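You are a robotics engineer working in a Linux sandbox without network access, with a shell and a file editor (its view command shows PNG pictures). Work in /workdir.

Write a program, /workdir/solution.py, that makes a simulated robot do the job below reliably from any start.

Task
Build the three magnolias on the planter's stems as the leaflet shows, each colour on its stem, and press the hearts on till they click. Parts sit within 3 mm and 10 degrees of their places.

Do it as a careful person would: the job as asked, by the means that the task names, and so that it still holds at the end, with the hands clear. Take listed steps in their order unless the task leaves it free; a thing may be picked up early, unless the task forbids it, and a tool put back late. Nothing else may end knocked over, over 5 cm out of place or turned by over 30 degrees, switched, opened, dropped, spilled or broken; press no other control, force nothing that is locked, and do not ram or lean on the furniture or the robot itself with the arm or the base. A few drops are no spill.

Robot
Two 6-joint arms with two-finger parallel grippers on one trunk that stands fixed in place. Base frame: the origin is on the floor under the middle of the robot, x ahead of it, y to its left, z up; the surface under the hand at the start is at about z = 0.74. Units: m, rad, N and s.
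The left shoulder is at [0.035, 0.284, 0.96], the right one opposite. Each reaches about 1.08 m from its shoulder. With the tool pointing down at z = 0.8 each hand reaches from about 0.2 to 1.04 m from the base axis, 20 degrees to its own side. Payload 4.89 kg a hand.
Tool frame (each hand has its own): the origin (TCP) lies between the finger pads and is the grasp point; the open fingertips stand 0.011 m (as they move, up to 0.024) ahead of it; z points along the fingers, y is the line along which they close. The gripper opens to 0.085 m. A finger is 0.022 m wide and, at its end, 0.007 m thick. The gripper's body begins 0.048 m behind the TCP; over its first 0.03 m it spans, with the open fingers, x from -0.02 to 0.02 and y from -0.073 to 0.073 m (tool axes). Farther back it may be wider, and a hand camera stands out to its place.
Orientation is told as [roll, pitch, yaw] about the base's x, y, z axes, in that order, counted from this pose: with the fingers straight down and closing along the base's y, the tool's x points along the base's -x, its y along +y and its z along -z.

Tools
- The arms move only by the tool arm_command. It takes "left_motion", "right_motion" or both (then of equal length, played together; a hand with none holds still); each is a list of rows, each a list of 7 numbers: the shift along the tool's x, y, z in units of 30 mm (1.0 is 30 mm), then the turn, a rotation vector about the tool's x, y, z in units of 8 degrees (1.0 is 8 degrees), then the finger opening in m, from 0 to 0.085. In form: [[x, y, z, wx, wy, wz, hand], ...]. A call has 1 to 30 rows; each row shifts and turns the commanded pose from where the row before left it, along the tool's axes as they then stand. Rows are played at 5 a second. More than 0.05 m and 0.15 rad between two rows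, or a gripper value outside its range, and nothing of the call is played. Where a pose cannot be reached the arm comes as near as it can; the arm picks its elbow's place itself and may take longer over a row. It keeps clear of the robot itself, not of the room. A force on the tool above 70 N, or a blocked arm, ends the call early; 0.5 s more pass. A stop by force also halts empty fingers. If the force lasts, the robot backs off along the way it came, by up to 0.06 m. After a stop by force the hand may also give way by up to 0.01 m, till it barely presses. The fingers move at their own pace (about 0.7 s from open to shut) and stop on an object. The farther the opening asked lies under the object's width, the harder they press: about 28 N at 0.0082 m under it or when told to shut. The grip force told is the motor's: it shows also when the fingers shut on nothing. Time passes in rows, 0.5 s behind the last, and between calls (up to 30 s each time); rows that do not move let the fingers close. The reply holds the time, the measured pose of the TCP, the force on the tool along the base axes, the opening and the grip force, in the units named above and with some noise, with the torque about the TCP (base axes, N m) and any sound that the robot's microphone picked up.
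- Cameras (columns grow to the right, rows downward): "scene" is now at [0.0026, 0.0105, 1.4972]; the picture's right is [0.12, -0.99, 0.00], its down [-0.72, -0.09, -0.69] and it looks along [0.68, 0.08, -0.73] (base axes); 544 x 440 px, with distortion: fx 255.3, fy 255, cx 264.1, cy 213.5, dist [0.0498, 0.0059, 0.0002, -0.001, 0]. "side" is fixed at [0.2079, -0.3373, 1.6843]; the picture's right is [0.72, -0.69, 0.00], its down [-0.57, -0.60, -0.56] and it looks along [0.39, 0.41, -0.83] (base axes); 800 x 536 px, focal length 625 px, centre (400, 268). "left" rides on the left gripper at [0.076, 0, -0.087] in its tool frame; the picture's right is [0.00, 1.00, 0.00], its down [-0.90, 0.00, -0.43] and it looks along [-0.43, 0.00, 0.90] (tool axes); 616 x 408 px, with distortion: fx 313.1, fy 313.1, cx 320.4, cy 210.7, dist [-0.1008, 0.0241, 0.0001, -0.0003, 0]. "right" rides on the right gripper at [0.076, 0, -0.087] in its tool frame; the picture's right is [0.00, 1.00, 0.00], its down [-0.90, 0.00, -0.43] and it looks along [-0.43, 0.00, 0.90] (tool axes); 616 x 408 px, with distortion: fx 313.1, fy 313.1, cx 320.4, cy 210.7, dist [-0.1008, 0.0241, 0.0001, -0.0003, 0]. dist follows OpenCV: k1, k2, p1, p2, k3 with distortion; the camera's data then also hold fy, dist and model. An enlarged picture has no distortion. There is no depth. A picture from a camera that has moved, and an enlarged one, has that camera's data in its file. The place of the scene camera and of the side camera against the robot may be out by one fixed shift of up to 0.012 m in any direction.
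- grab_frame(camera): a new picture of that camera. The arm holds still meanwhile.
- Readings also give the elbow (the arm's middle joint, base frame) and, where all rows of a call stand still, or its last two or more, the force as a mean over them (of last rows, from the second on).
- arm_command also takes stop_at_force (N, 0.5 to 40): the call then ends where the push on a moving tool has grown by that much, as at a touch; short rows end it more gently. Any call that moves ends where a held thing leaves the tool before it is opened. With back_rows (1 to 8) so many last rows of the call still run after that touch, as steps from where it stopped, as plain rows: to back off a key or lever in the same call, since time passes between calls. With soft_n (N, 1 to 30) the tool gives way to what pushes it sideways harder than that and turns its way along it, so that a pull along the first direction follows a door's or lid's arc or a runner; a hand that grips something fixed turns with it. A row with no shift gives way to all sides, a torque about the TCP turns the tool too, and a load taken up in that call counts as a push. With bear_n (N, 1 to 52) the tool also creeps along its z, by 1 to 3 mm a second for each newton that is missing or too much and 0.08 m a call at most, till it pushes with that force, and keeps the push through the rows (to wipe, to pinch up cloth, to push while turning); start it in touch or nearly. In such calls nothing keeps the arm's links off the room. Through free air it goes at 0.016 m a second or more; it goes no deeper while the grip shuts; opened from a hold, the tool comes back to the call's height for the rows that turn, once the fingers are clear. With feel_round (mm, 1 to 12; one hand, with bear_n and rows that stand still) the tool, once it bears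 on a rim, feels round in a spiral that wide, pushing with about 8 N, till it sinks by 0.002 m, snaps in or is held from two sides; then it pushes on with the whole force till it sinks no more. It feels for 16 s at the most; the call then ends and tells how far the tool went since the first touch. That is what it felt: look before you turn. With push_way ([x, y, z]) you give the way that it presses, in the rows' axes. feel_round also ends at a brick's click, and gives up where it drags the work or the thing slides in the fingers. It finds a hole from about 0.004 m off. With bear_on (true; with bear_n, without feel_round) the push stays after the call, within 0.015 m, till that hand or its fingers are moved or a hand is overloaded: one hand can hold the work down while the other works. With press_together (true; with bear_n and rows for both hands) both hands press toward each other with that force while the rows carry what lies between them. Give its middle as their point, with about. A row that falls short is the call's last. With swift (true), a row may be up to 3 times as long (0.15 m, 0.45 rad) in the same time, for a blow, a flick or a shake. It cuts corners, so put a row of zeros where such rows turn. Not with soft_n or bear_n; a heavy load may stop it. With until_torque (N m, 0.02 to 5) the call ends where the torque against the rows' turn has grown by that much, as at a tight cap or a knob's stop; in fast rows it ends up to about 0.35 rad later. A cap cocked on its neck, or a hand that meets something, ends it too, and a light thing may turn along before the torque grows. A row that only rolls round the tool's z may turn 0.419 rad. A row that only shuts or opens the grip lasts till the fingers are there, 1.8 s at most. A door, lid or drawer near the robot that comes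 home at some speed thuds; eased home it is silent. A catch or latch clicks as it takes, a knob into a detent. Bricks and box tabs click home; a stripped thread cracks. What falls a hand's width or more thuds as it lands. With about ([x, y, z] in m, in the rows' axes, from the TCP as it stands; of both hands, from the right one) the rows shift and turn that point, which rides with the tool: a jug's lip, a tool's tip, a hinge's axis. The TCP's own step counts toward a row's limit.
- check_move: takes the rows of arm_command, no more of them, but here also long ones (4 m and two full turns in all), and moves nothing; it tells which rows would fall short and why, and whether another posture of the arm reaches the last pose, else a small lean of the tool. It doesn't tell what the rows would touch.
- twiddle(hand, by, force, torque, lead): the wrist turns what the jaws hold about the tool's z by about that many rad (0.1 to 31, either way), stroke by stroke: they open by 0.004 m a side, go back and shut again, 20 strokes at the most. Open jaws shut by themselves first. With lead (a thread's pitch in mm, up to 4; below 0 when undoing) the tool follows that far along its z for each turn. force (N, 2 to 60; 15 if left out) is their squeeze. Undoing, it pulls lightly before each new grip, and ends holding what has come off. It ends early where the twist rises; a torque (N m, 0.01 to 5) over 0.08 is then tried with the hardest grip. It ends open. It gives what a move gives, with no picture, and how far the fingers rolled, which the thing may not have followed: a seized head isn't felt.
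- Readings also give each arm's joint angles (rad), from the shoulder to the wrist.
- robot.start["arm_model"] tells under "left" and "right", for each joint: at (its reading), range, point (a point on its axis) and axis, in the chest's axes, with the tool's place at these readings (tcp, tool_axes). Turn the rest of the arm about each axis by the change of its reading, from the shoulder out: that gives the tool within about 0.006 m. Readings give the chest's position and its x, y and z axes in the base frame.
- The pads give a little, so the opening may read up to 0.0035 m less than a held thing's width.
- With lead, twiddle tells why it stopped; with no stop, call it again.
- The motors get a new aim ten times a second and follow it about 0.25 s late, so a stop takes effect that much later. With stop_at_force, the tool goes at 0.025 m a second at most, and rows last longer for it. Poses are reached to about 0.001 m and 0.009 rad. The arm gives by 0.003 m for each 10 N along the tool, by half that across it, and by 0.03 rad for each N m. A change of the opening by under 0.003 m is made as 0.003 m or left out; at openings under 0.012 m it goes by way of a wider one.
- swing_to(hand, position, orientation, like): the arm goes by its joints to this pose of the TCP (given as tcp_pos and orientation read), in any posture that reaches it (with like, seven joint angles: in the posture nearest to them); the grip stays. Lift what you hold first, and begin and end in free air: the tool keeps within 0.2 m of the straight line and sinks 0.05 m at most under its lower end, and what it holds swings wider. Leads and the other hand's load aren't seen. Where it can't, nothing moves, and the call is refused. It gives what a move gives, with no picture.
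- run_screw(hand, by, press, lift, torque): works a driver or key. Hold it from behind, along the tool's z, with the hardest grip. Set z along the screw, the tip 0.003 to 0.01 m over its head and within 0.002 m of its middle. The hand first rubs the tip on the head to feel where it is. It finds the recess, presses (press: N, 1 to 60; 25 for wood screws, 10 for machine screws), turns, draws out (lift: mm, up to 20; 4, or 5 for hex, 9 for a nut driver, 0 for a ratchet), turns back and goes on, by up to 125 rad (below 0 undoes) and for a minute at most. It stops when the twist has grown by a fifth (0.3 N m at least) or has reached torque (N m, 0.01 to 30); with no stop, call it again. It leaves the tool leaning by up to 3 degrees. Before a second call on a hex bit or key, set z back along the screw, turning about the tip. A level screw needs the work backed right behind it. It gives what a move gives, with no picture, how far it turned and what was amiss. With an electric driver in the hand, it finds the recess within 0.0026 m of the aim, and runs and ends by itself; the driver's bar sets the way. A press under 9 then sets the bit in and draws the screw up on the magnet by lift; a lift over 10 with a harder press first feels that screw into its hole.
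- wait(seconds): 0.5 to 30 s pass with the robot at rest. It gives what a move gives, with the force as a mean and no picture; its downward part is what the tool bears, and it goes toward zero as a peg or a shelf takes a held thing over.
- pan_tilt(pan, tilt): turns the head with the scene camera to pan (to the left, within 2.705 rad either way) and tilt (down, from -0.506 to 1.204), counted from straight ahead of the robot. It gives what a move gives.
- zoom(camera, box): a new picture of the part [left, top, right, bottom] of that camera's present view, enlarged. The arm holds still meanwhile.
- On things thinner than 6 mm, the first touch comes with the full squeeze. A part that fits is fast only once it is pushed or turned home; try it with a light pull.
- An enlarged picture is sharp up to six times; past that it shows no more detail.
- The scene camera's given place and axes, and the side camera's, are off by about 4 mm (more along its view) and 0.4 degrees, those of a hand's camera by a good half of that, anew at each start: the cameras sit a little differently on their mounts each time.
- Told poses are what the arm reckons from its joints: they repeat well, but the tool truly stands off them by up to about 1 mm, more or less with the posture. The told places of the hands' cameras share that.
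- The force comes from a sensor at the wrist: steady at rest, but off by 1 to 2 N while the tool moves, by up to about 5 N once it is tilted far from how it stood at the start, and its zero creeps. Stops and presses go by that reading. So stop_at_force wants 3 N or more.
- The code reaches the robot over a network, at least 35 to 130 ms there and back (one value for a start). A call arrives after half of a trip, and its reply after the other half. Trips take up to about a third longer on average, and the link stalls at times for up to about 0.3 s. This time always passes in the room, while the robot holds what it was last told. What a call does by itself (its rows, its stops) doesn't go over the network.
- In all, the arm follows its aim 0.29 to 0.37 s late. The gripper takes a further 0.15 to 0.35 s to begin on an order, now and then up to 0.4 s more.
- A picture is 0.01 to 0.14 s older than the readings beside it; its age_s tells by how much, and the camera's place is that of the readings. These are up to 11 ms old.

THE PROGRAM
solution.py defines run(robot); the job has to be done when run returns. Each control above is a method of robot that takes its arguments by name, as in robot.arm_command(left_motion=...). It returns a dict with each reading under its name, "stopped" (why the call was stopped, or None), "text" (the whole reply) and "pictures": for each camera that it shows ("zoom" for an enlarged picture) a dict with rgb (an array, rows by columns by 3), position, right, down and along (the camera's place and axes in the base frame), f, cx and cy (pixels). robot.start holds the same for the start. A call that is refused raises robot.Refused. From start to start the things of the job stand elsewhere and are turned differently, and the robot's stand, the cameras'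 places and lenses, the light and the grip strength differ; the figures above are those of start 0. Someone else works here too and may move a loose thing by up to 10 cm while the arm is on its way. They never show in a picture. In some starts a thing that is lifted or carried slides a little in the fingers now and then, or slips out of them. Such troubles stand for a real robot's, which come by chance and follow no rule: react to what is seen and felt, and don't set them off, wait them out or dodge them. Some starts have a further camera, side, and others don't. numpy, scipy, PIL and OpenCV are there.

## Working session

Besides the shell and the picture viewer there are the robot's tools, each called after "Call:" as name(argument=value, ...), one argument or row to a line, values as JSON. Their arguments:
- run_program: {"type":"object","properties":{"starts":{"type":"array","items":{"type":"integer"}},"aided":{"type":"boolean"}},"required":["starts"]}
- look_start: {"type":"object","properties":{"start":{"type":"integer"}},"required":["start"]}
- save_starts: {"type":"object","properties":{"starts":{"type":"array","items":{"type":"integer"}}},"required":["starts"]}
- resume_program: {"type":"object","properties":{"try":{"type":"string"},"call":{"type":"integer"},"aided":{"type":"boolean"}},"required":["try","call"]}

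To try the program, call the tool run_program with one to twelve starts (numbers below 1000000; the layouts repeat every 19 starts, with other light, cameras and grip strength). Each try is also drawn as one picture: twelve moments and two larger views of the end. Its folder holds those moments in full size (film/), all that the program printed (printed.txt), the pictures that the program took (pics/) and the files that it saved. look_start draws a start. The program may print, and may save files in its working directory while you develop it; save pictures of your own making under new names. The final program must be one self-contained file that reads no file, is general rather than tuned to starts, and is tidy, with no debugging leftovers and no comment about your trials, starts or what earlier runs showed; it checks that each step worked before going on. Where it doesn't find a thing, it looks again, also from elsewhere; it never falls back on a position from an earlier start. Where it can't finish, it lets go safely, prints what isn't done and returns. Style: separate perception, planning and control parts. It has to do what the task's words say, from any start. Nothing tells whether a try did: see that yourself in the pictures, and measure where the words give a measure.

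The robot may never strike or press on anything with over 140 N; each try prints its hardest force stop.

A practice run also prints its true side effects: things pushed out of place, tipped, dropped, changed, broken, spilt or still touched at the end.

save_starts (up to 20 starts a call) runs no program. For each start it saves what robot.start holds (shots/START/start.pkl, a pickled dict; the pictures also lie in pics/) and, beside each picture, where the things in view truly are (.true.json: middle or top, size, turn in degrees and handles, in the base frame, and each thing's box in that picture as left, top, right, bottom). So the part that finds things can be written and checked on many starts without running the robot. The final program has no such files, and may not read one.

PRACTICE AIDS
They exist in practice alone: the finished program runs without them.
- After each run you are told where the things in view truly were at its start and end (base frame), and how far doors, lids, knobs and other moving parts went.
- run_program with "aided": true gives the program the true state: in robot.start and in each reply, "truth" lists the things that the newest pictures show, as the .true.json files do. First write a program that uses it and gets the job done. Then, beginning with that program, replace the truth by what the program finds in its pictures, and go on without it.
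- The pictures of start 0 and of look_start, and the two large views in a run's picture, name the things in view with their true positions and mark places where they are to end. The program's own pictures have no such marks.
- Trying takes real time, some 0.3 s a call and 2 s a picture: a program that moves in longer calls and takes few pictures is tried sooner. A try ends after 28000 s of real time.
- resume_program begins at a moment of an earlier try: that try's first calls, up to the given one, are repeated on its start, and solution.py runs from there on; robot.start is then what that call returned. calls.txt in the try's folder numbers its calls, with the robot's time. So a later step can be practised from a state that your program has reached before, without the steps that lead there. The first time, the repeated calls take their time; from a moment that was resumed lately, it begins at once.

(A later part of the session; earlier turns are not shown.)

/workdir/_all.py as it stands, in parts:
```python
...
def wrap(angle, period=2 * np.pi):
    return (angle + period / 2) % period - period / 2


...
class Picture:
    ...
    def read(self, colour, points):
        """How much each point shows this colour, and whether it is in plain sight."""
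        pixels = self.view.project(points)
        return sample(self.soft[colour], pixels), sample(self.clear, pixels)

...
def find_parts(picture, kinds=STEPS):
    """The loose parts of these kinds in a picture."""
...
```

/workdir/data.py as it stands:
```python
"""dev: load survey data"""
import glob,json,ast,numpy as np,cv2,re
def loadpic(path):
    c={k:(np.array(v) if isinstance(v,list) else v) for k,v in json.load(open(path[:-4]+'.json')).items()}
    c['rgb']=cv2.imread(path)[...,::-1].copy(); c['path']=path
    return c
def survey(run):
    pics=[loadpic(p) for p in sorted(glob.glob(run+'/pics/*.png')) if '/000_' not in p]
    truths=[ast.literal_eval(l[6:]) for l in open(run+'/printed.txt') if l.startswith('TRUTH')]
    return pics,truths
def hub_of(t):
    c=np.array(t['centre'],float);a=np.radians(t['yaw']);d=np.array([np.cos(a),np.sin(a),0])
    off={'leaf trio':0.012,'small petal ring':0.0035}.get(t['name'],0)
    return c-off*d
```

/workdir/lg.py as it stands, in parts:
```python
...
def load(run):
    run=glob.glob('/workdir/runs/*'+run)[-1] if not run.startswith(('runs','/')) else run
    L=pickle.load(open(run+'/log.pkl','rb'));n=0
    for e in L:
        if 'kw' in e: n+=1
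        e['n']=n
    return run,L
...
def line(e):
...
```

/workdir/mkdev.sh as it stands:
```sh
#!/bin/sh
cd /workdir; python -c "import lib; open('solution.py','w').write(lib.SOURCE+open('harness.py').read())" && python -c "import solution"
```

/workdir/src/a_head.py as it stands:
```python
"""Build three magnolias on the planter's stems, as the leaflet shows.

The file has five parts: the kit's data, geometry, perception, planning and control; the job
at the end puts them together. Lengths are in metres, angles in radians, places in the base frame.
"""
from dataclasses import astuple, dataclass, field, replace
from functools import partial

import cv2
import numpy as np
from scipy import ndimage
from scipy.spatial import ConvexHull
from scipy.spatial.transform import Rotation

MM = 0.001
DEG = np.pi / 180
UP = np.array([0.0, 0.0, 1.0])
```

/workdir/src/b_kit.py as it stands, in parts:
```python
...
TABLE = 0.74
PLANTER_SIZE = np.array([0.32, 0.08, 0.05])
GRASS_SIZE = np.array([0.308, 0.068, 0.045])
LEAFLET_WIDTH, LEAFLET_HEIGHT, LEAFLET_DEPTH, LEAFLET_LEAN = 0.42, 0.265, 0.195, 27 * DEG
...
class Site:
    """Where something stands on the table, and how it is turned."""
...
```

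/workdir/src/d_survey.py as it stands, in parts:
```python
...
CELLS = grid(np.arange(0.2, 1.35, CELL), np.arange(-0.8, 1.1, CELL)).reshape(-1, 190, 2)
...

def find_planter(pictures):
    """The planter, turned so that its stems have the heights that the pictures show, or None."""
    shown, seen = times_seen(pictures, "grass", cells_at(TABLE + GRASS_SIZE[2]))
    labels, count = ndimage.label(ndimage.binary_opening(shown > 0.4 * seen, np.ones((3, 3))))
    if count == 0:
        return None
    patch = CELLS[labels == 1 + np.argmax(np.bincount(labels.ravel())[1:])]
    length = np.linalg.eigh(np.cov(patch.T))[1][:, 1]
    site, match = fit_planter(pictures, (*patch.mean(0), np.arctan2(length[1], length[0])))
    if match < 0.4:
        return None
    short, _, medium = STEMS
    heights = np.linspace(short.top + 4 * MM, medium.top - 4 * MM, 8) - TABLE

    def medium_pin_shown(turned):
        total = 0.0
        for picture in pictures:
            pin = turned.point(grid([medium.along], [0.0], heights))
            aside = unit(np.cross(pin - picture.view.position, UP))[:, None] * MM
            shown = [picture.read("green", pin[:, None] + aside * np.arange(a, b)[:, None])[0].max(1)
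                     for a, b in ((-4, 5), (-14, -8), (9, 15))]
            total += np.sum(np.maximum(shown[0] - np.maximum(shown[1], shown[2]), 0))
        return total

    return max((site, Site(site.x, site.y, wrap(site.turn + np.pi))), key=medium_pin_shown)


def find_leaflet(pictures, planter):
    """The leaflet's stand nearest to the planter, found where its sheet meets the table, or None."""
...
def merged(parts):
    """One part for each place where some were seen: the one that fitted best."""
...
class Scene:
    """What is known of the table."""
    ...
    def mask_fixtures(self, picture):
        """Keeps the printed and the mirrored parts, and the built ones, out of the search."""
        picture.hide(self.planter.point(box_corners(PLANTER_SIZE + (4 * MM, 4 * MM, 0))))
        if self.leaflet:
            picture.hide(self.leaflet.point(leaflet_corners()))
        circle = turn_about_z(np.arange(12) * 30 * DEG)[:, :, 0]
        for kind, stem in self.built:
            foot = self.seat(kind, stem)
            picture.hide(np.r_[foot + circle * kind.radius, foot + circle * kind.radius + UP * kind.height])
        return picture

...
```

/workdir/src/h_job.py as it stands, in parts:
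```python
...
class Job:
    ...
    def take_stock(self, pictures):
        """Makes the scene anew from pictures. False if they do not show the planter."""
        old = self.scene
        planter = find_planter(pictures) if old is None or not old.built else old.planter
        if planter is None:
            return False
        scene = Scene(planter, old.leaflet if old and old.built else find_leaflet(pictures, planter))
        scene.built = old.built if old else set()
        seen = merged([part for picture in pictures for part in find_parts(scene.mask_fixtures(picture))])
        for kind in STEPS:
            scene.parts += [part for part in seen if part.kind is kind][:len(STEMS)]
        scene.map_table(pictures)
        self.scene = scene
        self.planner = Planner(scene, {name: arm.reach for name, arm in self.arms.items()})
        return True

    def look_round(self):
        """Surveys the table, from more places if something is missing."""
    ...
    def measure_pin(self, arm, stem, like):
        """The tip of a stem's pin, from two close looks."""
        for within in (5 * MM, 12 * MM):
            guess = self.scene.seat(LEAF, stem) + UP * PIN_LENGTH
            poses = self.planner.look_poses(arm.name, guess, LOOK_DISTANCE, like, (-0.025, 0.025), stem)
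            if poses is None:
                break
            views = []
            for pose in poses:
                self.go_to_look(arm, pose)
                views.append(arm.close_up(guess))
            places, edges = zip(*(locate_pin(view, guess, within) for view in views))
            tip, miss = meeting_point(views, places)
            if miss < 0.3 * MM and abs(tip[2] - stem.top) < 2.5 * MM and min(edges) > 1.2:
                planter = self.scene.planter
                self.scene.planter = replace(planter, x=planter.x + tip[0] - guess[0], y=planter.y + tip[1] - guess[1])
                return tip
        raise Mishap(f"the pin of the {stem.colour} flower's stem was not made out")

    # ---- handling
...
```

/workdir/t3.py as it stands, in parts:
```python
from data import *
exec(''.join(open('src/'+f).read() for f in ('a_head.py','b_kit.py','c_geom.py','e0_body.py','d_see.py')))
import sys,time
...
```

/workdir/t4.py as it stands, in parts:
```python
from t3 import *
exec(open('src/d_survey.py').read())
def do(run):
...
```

```bash
cd /workdir; python - <<'E'
import re
def sub(f,a,b):
    s=open('src/'+f).read(); assert a in s,(f,a); open('src/'+f,'w').write(s.replace(a,b))
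sub('b_kit.py','[0.32, 0.08, 0.05]','[0.32, 0.08, 0.052]');sub('b_kit.py','[0.308, 0.068, 0.045]','[0.308, 0.068, 0.051]')
sub('d_survey.py','''        """Keeps the printed and the mirrored parts, and the built ones, out of the search."""
''','''        """The picture without the printed and the mirrored parts, and without the built ones."""
        picture = copy(picture)
        picture.clear = picture.clear.copy()
''')
sub('a_head.py','from dataclasses','from copy import copy\nfrom dataclasses')
sub('d_survey.py','''def find_planter(pictures):
    """The planter, turned so that its stems have the heights that the pictures show, or None."""
''','''def find_planter(pictures, before=None):
    """The planter, or None. Its ends are told apart by the stems' heights, or by how it stood before."""
''')
sub('d_survey.py','''    return max((site, Site(site.x, site.y, wrap(site.turn + np.pi))), key=medium_pin_shown)''','''    ways = site, Site(site.x, site.y, wrap(site.turn + np.pi))
    return max(ways, key=lambda way: np.cos(way.turn - before.turn) if before else medium_pin_shown(way))''')
sub('d_survey.py','''    labels, count = ndimage.label(ndimage.binary_opening(shown > 0.4 * seen, np.ones((3, 3))))
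    if count == 0:
        return None
    patch = CELLS[labels == 1 + np.argmax(np.bincount(labels.ravel())[1:])]
''','''    grass = ndimage.binary_opening(shown > 0.3 * seen, np.ones((3, 3)))
    labels, count = ndimage.label(ndimage.binary_dilation(grass, iterations=4))
    if count == 0:
        return None
    patch = CELLS[grass & (labels == np.argmax(np.bincount(labels[grass])))]
''')
sub('d_survey.py','if match < 0.4:','if match < 0.25:')
sub('h_job.py','''        old = self.scene
        planter = find_planter(pictures) if old is None or not old.built else old.planter
        if planter is None:
            return False
        scene = Scene(planter, old.leaflet if old and old.built else find_leaflet(pictures, planter))
        scene.built = old.built if old else set()
        seen = merged([part for picture in pictures for part in find_parts(scene.mask_fixtures(picture))])
''','''        built = self.scene.built if self.scene else set()
        planter = find_planter(pictures, self.scene.planter if built else None)
        if planter is None:
            return False
        scene = Scene(planter, find_leaflet(pictures, planter), built=built)
        pictures = [scene.mask_fixtures(picture) for picture in pictures]
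        seen = merged([part for picture in pictures for part in find_parts(picture)])
''')
sub('h_job.py','''                return tip
        raise''','''                return tip
        self.look_round()
        raise''')
E
cat > sub.py <<'E'
def sub(f,a,b):
    s=open('/workdir/src/'+f).read(); assert a in s,(f,a); open('/workdir/src/'+f,'w').write(s.replace(a,b))
def cut(f,a,b,new):
    s=open('/workdir/src/'+f).read(); i=s.index(a); j=s.index(b,i) if b else len(s); open('/workdir/src/'+f,'w').write(s[:i]+new+s[j:])
E
./mkdev.sh
```

```text
(no output)
```

Call:
run_program(
  starts=[0],
  aided=true,
)

```text
start 0: the program ran to its end; ended at 935 s after 611 calls; force stops 0; side effects: none; picture: runs/010_start0/film.png
truly, at the start (base frame, m): mirrored planter middle [0.707, 0.149, 0.847], turned -76.0 degrees; leaf trio middle [0.571, 0.527, 0.746], turned -90.0 degrees; large petal ring middle [0.596, -0.305, 0.751], turned 93.0 degrees; small petal ring middle [0.54, 0.257, 0.754], turned 19.0 degrees; leaf trio middle [0.739, -0.131, 0.746], turned -50.0 degrees; large petal ring middle [0.618, 0.39, 0.751], turned -166.0 degrees; small petal ring middle [0.717, -0.291, 0.754], turned 77.0 degrees; leaf trio middle [0.796, 0.399, 0.746], turned -14.0 degrees; large petal ring middle [0.715, 0.569, 0.751], turned -157.0 degrees; small petal ring middle [0.539, -0.158, 0.754], turned -81.0 degrees; flower heart middle [0.494, 0.436, 0.748], turned -94.0 degrees; flower heart middle [0.502, 0.051, 0.748], turned 172.0 degrees; flower heart middle [0.51, 0.012, 0.748], turned -153.0 degrees; rhinestone trim spool middle [1.05, -0.3, 0.768], turned -90.0 degrees
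truly, at the end (base frame, m): mirrored planter middle [0.707, 0.149, 0.847], turned -76.0 degrees; leaf trio middle [0.666, 0.268, 0.846], turned -166.0 degrees; large petal ring middle [0.677, 0.271, 0.863], turned 104.0 degrees; small petal ring middle [0.679, 0.272, 0.878], turned 27.0 degrees; leaf trio middle [0.746, 0.02, 0.876], turned -45.0 degrees; large petal ring middle [0.707, 0.15, 0.933], turned 172.0 degrees; small petal ring middle [0.706, 0.151, 0.948], turned 106.0 degrees; leaf trio middle [0.704, 0.138, 0.916], turned -107.0 degrees; large petal ring middle [0.738, 0.028, 0.893], turned 124.0 degrees; small petal ring middle [0.737, 0.025, 0.908], turned -100.0 degrees; flower heart middle [0.52, 0.159, 0.751], turned 120.0 degrees; flower heart middle [0.502, 0.051, 0.748], turned 172.0 degrees; flower heart middle [0.51, 0.012, 0.748], turned -153.0 degrees
Trying again: the leaf trio did not come to rest on its seat.
Trying again: the large petal ring did not come to rest on its seat.
Trying again: the large petal ring did not come to rest on its seat.
Trying again: the small petal ring did not come to rest on its seat.
Trying again: the pin of the pink flower's stem was not made out.
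Trying again: the pin of the pink flower's stem was not made out.
Trying again: the pin of the pink flower's stem was not made out.
Trying again: the pin of the pink flower's stem was not made out.
Trying again: the pin of the pink flower's stem was not made out.
Trying again: the pin of the pink flower's stem was not made out.
Trying again: the pin of the pink flower's stem was not made out.
Trying again: the pin of the pink flower's stem was not made out.
Trying again: the pin of the pink flower's stem was not made out.
Trying again: the pin of the pink flower's stem was not made out.
Trying again: the pin of the pink flower's stem was not made out.
Not done: heart of the pink flower, heart of the white flower, heart of the yellow flower.
```

```bash
cd /workdir; cat > ev.py <<'E'
"""dev: per-move summary with truth"""
from lg import *
from data import hub_of
from scipy.spatial.transform import Rotation as Rot
def truth_at(L,i):
    for e in L[i::-1]:
        if 'reply' in e and e['reply'].get('truth'): return e['reply']['truth']
run,L=load(sys.argv[1])
for i,e in enumerate(L):
    if e['kind']=='spy' and e['name']=='carry_out':
        d=e['data'];print(e['n'],'MOVE',d['kind'],d['colour'],d['arm'],d['stem'],np.round(d['foot'][:2],3),'tilt %.0f'%np.degrees(np.linalg.norm(d['pick'][3:5])))
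    if e['kind']=='spy' and e['name']=='meeting_point':
        ed=[x['data']['edges'] for x in L[i-2:i]];print('   pin',np.round(e['data']['tip']*1e3,2),'miss %.2f'%(e['data']['miss']*1e3),np.round(ed,2))
    if e['kind']=='spy' and e['name']=='recover': print('   RECOVER',e['data']['text'])
    if e['kind']=='arm_command' and any(s in e['stack'] for s in ('thread','press_home','grasp','set_down')) and not any(s in e['stack'] for s in ('let_go','rise')):
        if e['reply']['stopped'] or 'grasp' not in e['stack']: print('  ',line(e)[:125])
E
python ev.py 010_start0 | head -120
```

```text
33 MOVE leaf trio green left 0 [0.784 0.402] tilt 0
   pin [677.55 270.85 882.2 ] miss 0.11 [2.2  2.71]
   52 t=82 lower_foot.lower.play l9 [0.6781, 0.2705, 0.9075] F[0.0, 0.0, 0.1] g0.0148
   53 t=85 lower_foot.lower.play l13 [0.6783, 0.2707, 0.8695] F[0.3, -0.5, 1.2] g0.0148 STOP:stopped in row 13 (left hand): the 
   54 t=87 lower_foot.lower.play l5 [0.6783, 0.2707, 0.8695] F[0.1, -0.4, 1.6] g0.0148 STOP:stopped in row 5 (left hand): the fo
   55 t=89 lower_foot.lower.play l5 [0.6782, 0.2707, 0.8695] F[0.5, -0.6, 1.0] g0.0148 STOP:stopped in row 5 (left hand): the fo
   RECOVER the leaf trio did not come to rest on its seat
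   58 t=98 set_down.lower.play l15 [0.6014, -0.0404, 0.7694] F[0.7, 0.1, 1.5] g0.0148 STOP:stopped in row 15 (left hand): the fo
61 MOVE leaf trio green left 0 [0.569 0.538] tilt 0
   pin [677.46 270.89 882.52] miss 0.13 [1.78 2.71]
   79 t=129 lower_foot.lower.play l9 [0.6778, 0.2709, 0.9079] F[0.4, 0.1, 0.3] g0.0148
   80 t=132 lower_foot.lower.play l13 [0.6776, 0.2707, 0.8699] F[0.3, 0.3, 1.0] g0.0148 STOP:stopped in row 13 (left hand): the 
85 MOVE leaf trio green right 1 [ 0.6  -0.04] tilt 0
   pin [706.24 147.7  953.41] miss 0.10 [2.75 2.76]
   102 t=167 lower_foot.lower.play r9 [0.7063, 0.1477, 0.9796] F[-1.0, 0.8, 0.8] g0.0139
   103 t=171 lower_foot.lower.play r13 [0.7064, 0.148, 0.9398] F[-0.4, 0.3, 1.2] g0.0139 STOP:stopped in row 13 (right hand): th
108 MOVE leaf trio green left 2 [ 0.731 -0.124] tilt 0
   pin [737.59  28.55 913.38] miss 0.15 [2.28 2.81]
   127 t=209 lower_foot.lower.play l9 [0.7388, 0.0283, 0.9375] F[0.2, -1.2, 0.3] g0.0139
   128 t=212 lower_foot.lower.play l13 [0.7386, 0.0284, 0.8991] F[-0.1, -0.5, 1.0] g0.0139 STOP:stopped in row 13 (left hand): t
133 MOVE large petal ring pink left 0 [ 0.595 -0.307] tilt 0
   pin [677.74 270.93 882.65] miss 0.04 [1.55 2.35]
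   151 t=248 lower_foot.lower.play l9 [0.6775, 0.271, 0.9074] F[-0.8, -2.5, 1.3] g0.0148
   152 t=250 lower_foot.lower.play l11 [0.6774, 0.271, 0.8931] F[0.1, -0.7, 0.0] g0.0148 STOP:stopped in row 6 (left hand): the 
   153 t=252 lower_foot.lower.play l8 [0.6774, 0.2711, 0.8814] F[-0.1, -0.1, 1.6] g0.0148 STOP:stopped in row 8 (left hand): the
158 MOVE large petal ring white left 1 [0.614 0.389] tilt 0
   pin [707.28 150.02 954.03] miss 0.09 [2.28 2.53]
   176 t=284 lower_foot.lower.play l9 [0.7074, 0.1499, 0.981] F[-0.3, -0.7, 2.1] g0.0139
   177 t=286 lower_foot.lower.play l11 [0.7073, 0.1498, 0.9782] F[0.0, -0.5, -0.9] g0.0139 STOP:stopped in row 3 (left hand): th
   178 t=288 lower_foot.lower.play l10 [0.7075, 0.1499, 0.9525] F[0.0, -0.4, 0.9] g0.0139 STOP:stopped in row 10 (left hand): th
183 MOVE large petal ring yellow left 2 [0.714 0.568] tilt 0
   pin [738.43  28.16 912.24] miss 0.09 [2.63 2.35]
   198 t=320 lower_foot.lower.play l9 [0.7384, 0.0279, 0.9376] F[0.0, 0.3, 0.4] g0.0145
   199 t=323 lower_foot.lower.play l11 [0.7382, 0.0281, 0.9116] F[0.0, 0.0, 0.9] g0.0145 STOP:stopped in row 10 (left hand): the
   200 t=325 lower_foot.lower.play l5 [0.7382, 0.028, 0.9116] F[0.0, 0.2, 0.8] g0.0145 STOP:stopped in row 5 (left hand): the fo
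   201 t=326 lower_foot.lower.play l5 [0.7383, 0.028, 0.9116] F[-1.3, 1.1, 8.1] g0.0145
   RECOVER the large petal ring did not come to rest on its seat
   204 t=335 set_down.lower.play l15 [0.6798, -0.1404, 0.7697] F[0.4, 0.7, 1.1] g0.0145 STOP:stopped in row 15 (left hand): the 
207 MOVE large petal ring yellow left 2 [ 0.68 -0.14] tilt 0
   pin [738.9   28.22 911.52] miss 0.10 [2.65 2.26]
   222 t=361 lower_foot.lower.play l9 [0.7383, 0.0282, 0.9368] F[-0.3, 0.3, 0.7] g0.0148
   223 t=364 lower_foot.lower.play l11 [0.7382, 0.0282, 0.9118] F[0.3, -0.2, 0.4] g0.0148 STOP:stopped in row 11 (left hand): th
   224 t=366 lower_foot.lower.play l6 [0.7382, 0.0282, 0.9118] F[0.4, -0.1, 0.7] g0.0148 STOP:stopped in row 6 (left hand): the 
   225 t=368 lower_foot.lower.play l6 [0.7382, 0.0282, 0.9118] F[-1.1, 0.8, 9.2] g0.0148
   RECOVER the large petal ring did not come to rest on its seat
   228 t=376 set_down.lower.play l15 [0.68, -0.1401, 0.7697] F[0.4, 0.6, 1.0] g0.0148 STOP:stopped in row 15 (left hand): the fo
231 MOVE large petal ring yellow left 2 [ 0.68 -0.14] tilt 0
   pin [738.29  28.5  912.66] miss 0.11 [2.65 2.37]
   249 t=405 lower_foot.lower.play l9 [0.7387, 0.0283, 0.9387] F[-0.1, -0.4, 0.2] g0.0148
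   250 t=408 lower_foot.lower.play l11 [0.7388, 0.0282, 0.9125] F[0.0, 0.5, 1.0] g0.0148 STOP:stopped in row 9 (left hand): the 
255 MOVE small petal ring pink left 0 [0.536 0.254] tilt 0
   pin [677.89 270.55 881.79] miss 0.01 [2.82 2.98]
   273 t=439 lower_foot.lower.play l9 [0.6784, 0.2703, 0.9116] F[-0.3, 0.2, 0.6] g0.0145 STOP:stopped in row 9 (left hand): the 
   274 t=441 lower_foot.lower.play l4 [0.6783, 0.2703, 0.908] F[-4.1, -0.3, 1.9] g0.0145
   275 t=442 lower_foot.lower.play l8 [0.6781, 0.2703, 0.9022] F[0.0, -0.1, -0.4] g0.0145 STOP:stopped in row 3 (left hand): the
   276 t=444 lower_foot.lower.play l7 [0.6781, 0.27, 0.8953] F[-0.6, 0.2, -0.1] g0.0145 STOP:stopped in row 5 (left hand): the f
   277 t=446 lower_foot.lower.play l6 [0.6781, 0.27, 0.8953] F[-0.6, 0.2, 1.0] g0.0145 STOP:stopped in row 6 (left hand): the fo
   RECOVER the small petal ring did not come to rest on its seat
   280 t=454 set_down.lower.play l15 [0.5408, 0.1693, 0.7713] F[-0.2, 0.5, 0.8] g0.0145 STOP:stopped in row 15 (left hand): the 
283 MOVE small petal ring pink left 0 [0.54 0.17] tilt 0
   pin [677.43 270.99 883.41] miss 0.01 [2.85 2.96]
   301 t=483 lower_foot.lower.play l9 [0.6772, 0.271, 0.9096] F[-0.2, -0.3, 0.6] g0.0145
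   302 t=485 lower_foot.lower.play l8 [0.6772, 0.2709, 0.8952] F[-0.2, -0.4, 0.9] g0.0145 STOP:stopped in row 8 (left hand): the
307 MOVE small petal ring white right 1 [ 0.716 -0.296] tilt 0
   pin [706.09 147.38 953.92] miss 0.10 [2.31 2.62]
   327 t=526 lower_foot.lower.play r9 [0.7081, 0.1489, 0.982] F[0.3, 1.4, 1.3] g0.0145
   328 t=528 lower_foot.lower.play r8 [0.7082, 0.149, 0.9655] F[-0.2, 1.3, 1.5] g0.0145 STOP:stopped in row 8 (right hand): the 
333 MOVE small petal ring yellow right 2 [ 0.537 -0.158] tilt 0
   pin [736.17  26.33 915.17] miss 0.20 [2.55 2.58]
   349 t=558 lower_foot.lower.play r9 [0.7366, 0.0266, 0.941] F[0.2, 0.6, 0.5] g0.0139
   350 t=560 lower_foot.lower.play r8 [0.7364, 0.0267, 0.9252] F[-0.2, 0.6, 0.7] g0.0139 STOP:stopped in row 8 (right hand): the
355 MOVE heart heart right None [0.494 0.446] tilt 38
   364 t=588 set_down.lower.play r15 [0.5119, 0.1758, 0.7676] F[-0.5, 1.7, -1.4] g0.0156 STOP:stopped in row 12 (right hand): th
367 MOVE heart heart left 0 [0.52 0.16] tilt 0
   pin [676.14 266.48 877.81] miss 1.30 [2.04 2.07]
   pin [679.19 276.01 879.64] miss 1.61 [2.35 2.33]
   RECOVER the pin of the pink flower's stem was not made out
390 MOVE heart heart left 0 [0.519 0.156] tilt 0
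   pin [676.08 266.73 878.3 ] miss 1.48 [1.96 2.02]
   pin [678.7  275.96 880.9 ] miss 1.51 [2.31 2.29]
   RECOVER the pin of the pink flower's stem was not made out
412 MOVE heart heart left 0 [0.519 0.157] tilt 0
   pin [675.89 266.87 878.58] miss 1.32 [2.02 2.03]
   pin [679.06 275.97 880.11] miss 1.55 [2.28 2.3 ]
   RECOVER the pin of the pink flower's stem was not made out
434 MOVE heart heart left 0 [0.519 0.157] tilt 0
   pin [675.62 266.93 879.18] miss 1.36 [1.96 1.99]
   pin [678.95 276.1  880.37] miss 1.51 [2.31 2.3 ]
   RECOVER the pin of the pink flower's stem was not made out
456 MOVE heart heart left 0 [0.519 0.157] tilt 0
   pin [676.08 266.99 878.08] miss 1.54 [1.94 2.03]
   pin [679.25 275.86 879.75] miss 1.40 [2.3  2.26]
   RECOVER the pin of the pink flower's stem was not made out
478 MOVE heart heart left 0 [0.519 0.157] tilt 0
   pin [675.8  266.95 878.67] miss 1.29 [1.97 2.05]
   pin [678.58 276.01 880.73] miss 1.60 [2.29 2.34]
   RECOVER the pin of the pink flower's stem was not made out
500 MOVE heart heart left 0 [0.519 0.157] tilt 0
   pin [675.64 267.08 878.83] miss 1.26 [2.01 2.02]
   pin [678.81 276.02 880.75] miss 1.48 [2.31 2.27]
   RECOVER the pin of the pink flower's stem was not made out
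522 MOVE heart heart left 0 [0.519 0.157] tilt 0
   pin [675.44 267.14 879.92] miss 1.48 [1.97 2.04]
   pin [679.19 275.82 879.3 ] miss 1.59 [2.28 2.33]
   RECOVER the pin of the pink flower's stem was not made out
544 MOVE heart heart left 0 [0.519 0.157] tilt 0
   pin [675.68 266.97 879.22] miss 1.32 [2.03 2.05]
   pin [679.33 275.93 879.74] miss 1.59 [2.31 2.31]
   RECOVER the pin of the pink flower's stem was not made out
566 MOVE heart heart left 0 [0.519 0.157] tilt 0
   pin [675.69 266.88 878.88] miss 1.40 [1.99 2.13]
   pin [679.51 275.75 878.3 ] miss 1.41 [2.31 2.32]
   RECOVER the pin of the pink flower's stem was not made out
588 MOVE heart heart left 0 [0.519 0.157] tilt 0
   pin [675.86 266.92 878.66] miss 1.36 [1.96 2.02]
   pin [679.11 275.96 880.57] miss 1.41 [2.27 2.24]
   RECOVER the pin of the pink flower's stem was not made out
```

```bash
cd /workdir && wc -l src/* && cat src/a_head* src/b_kit* src/c_geom*
```

```text
   19 src/a_head.py
   94 src/b_kit.py
  114 src/c_geom.py
  283 src/d_see.py
  161 src/d_survey.py
   42 src/e0_body.py
   42 src/e_kin.py
  320 src/f_plan.py
  203 src/g_ctl.py
  308 src/h_job.py
 1586 total
"""Build three magnolias on the planter's stems, as the leaflet shows.

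The file has five parts: the kit's data, geometry, perception, planning and control; the job
at the end puts them together. Lengths are in metres, angles in radians, places in the base frame.
"""
from copy import copy
from dataclasses import astuple, dataclass, field, replace
from functools import partial

import cv2
import numpy as np
from scipy import ndimage
from scipy.spatial import ConvexHull
from scipy.spatial.transform import Rotation

MM = 0.001
DEG = np.pi / 180
UP = np.array([0.0, 0.0, 1.0])



# ======================================================================================
# The kit, and the plan on its leaflet
# ======================================================================================
# A part's frame has its origin in the middle of the part's foot, z along the bore and x along a
# petal. The planter's frame has x along the row of stems, from the short one to the medium one.

TABLE = 0.74
PLANTER_SIZE = np.array([0.32, 0.08, 0.052])
GRASS_SIZE = np.array([0.308, 0.068, 0.051])
LEAFLET_WIDTH, LEAFLET_HEIGHT, LEAFLET_DEPTH, LEAFLET_LEAN = 0.42, 0.265, 0.195, 27 * DEG
PIN_LENGTH, PIN_RADIUS = 44 * MM, 2.55 * MM
HUB_HEIGHT, HUB_RADIUS, BORE_RADIUS = 12 * MM, 7.6 * MM, 2.9 * MM
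CUP_HEIGHT = 12.5 * MM


@dataclass(frozen=True)
class Kind:
    """One of the four sorts of parts."""
    name: str
    seat: float             # height of its foot over the stem's collar
    radius: float
    height: float
    finger_height: float    # how high over its foot the fingertips hold it
    opening: float          # how far the fingers stand open around it
    petals: int = 0
    petal: tuple = ()       # half width, skew, bluntness, rise and curl of a petal
    turns: tuple = (0, 0, 0)    # its turn against the planter on each stem, in degrees


LEAF = Kind("leaf trio", 0.0, 58.6 * MM, 12 * MM, 4.7 * MM, 21 * MM,
            3, (18.4 * MM, 0.95, 0.83, 6 * MM, 1), (30, 90, 150))
LARGE = Kind("large petal ring", 12 * MM, 53.2 * MM, 23 * MM, 5.5 * MM, 21 * MM,
             6, (20 * MM, 1.26, 0.52, 20 * MM, 2), (0, 10, 20))
SMALL = Kind("small petal ring", 24 * MM, 39.4 * MM, 29 * MM, 6.8 * MM, 20 * MM,
             5, (16 * MM, 1.3, 0.52, 26 * MM, 3), (30.5, 39.5, 48.5))
HEART = Kind("heart", 36 * MM, 8.1 * MM, 22 * MM, 5 * MM, 24 * MM)
STEPS = (LEAF, LARGE, SMALL, HEART)


@dataclass(frozen=True)
class Stem:
    index: int
    colour: str
    along: float            # its place along the planter
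    collar: float           # height of its collar

    @property
    def top(self):
        return self.collar + PIN_LENGTH


STEMS = (Stem(0, "pink", -0.125, TABLE + 0.10),
         Stem(1, "white", 0.0, TABLE + 0.17),
         Stem(2, "yellow", 0.125, TABLE + 0.13))


@dataclass(eq=False)
class Part:
    """A part as it was seen last."""
    kind: Kind
    colour: str
    foot: np.ndarray
    axes: np.ndarray
    match: float = 1.0      # how well the picture fitted it

    @property
    def upright(self):
        return self.axes[2, 2] > 0.7

    @property
    def middle(self):
        return self.foot + self.axes[:, 2] * self.kind.height / 2

    @property
    def turn(self):
        """Heading of a petal; for a part that lies on its side, of its top."""
        pointer = self.axes[:, 0 if self.upright else 2]
        return np.arctan2(pointer[1], pointer[0])


@dataclass(frozen=True)
class Site:
    """Where something stands on the table, and how it is turned."""
    x: float
    y: float
    turn: float

    def point(self, local):
        return np.asarray(local) @ turn_about_z(self.turn).T + (self.x, self.y, TABLE)

    def local(self, points):
        return (np.asarray(points) - (self.x, self.y, TABLE)) @ turn_about_z(self.turn)
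# ======================================================================================
# Geometry
# ======================================================================================
# A tool pose is six numbers: the TCP, a lean (a level rotation vector) and a yaw. The yaw is not
# wrapped, so that poses can be interpolated without crossing the wrist's stop.

FINGERS_DOWN = np.diag([-1.0, 1.0, -1.0])


def heading(angle):
    return np.array([np.cos(angle), np.sin(angle), 0.0])


def wrap(angle, period=2 * np.pi):
    return (angle + period / 2) % period - period / 2


def unit(vector):
    return vector / np.linalg.norm(vector, axis=-1, keepdims=True)


def spacing(a, b):
    """Level distance between two places."""
    return float(np.hypot(a[0] - b[0], a[1] - b[1]))


def turn_about_z(angle):
    return Rotation.from_rotvec(np.multiply.outer(angle, UP)).as_matrix()


def tool_axes(pose):
    """The tool's axes, as the columns of a matrix, for one pose or for many."""
    pose = np.asarray(pose)
    lean = np.stack([pose[..., 3], pose[..., 4], 0 * pose[..., 3]], -1)
    return Rotation.from_rotvec(lean).as_matrix() @ turn_about_z(pose[..., 5]) @ FINGERS_DOWN


def pose_of(tcp, axes, near_yaw):
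    """The pose with these tool axes whose yaw lies nearest to near_yaw."""
    hinge = np.cross(-UP, axes[:, 2])
    lean = hinge / np.sinc(np.arccos(np.clip(-axes[2, 2], -1, 1)) / np.pi)
    level = Rotation.from_rotvec(-lean).as_matrix() @ axes @ FINGERS_DOWN
    return np.r_[tcp, lean[:2], near_yaw + wrap(np.arctan2(level[1, 0], level[0, 0]) - near_yaw)]


def pose_at(point, yaw, pitch=0.0, in_tool=(0, 0, 0), roll=0.0):
    """The pose that brings the tool's point in_tool to point.

    A negative pitch points the fingers along the yaw's heading; the camera then lies behind them.
    """
    lean = pitch * heading(yaw + np.pi / 2) + roll * heading(yaw)
    pose = np.r_[point, lean[:2], yaw]
    pose[:3] -= tool_axes(pose) @ np.asarray(in_tool)
    return pose


def shifted(pose, shift):
    return np.r_[pose[:3] + shift, pose[3:]]


def between(waypoints, step, turn):
    """Poses along straight legs through the waypoints, at most step and turn apart."""
    poses = []
    for a, b in zip(waypoints[:-1], waypoints[1:]):
        change = b - a
        turned = np.linalg.norm(change[3:5]) + abs(change[5])
        count = int(np.ceil(max(np.linalg.norm(change[:3]) / step, turned / turn, 1)))
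        poses.extend(a + change * k / count for k in range(1, count + 1))
    return np.array(poses)


class View:
    """A picture together with its camera."""

    def __init__(self, picture, correction=(0, 0, 0)):
        self.rgb = picture["rgb"]
        self.position = np.asarray(picture["position"], float) + correction
        self.axes = np.array([picture["right"], picture["down"], picture["along"]], float)
        self.focal = np.array([picture["f"], picture.get("fy") or picture["f"]])
        self.centre = np.array([picture["cx"], picture["cy"]])
        distortion = picture.get("dist")
        self.distortion = np.zeros(5) if distortion is None else np.asarray(distortion, float)
        self.size = np.array(self.rgb.shape[1::-1])

    def project(self, points):
        """Pixels (column, row) of points; those that the lens cannot see land far outside."""
        local = (np.asarray(points) - self.position) @ self.axes.T
        flat = local[..., :2] / np.maximum(local[..., 2:], 1e-3)
        x, y = np.clip(flat[..., 0], -2, 2), np.clip(flat[..., 1], -2, 2)
        k1, k2, p1, p2, k3 = self.distortion
        r2 = x * x + y * y
        radial = 1 + r2 * (k1 + r2 * (k2 + r2 * k3))
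        bent = np.stack([x * radial + 2 * p1 * x * y + p2 * (r2 + 2 * x * x),
                         y * radial + p1 * (r2 + 2 * y * y) + 2 * p2 * x * y], -1)
        return bent * self.focal + self.centre

    def ray(self, pixel):
        flat = cv2.undistortPoints(((np.asarray(pixel, float) - self.centre) / self.focal).reshape(1, 1, 2),
                                   np.eye(3), self.distortion).ravel()
        return unit(np.r_[flat, 1.0] @ self.axes)

    def on_level(self, pixel, height):
        """The point at this height that the pixel shows."""
        ray = self.ray(pixel)
        return self.position + ray * (height - self.position[2]) / ray[2]

    def inside(self, pixels, margin=0):
        return np.all((pixels >= margin) & (pixels <= self.size - 1 - margin), axis=-1)

    def scale_at(self, point):
        """Pixels per metre at the point's distance."""
        return self.focal[0] / ((np.asarray(point) - self.position) @ self.axes[2])
```

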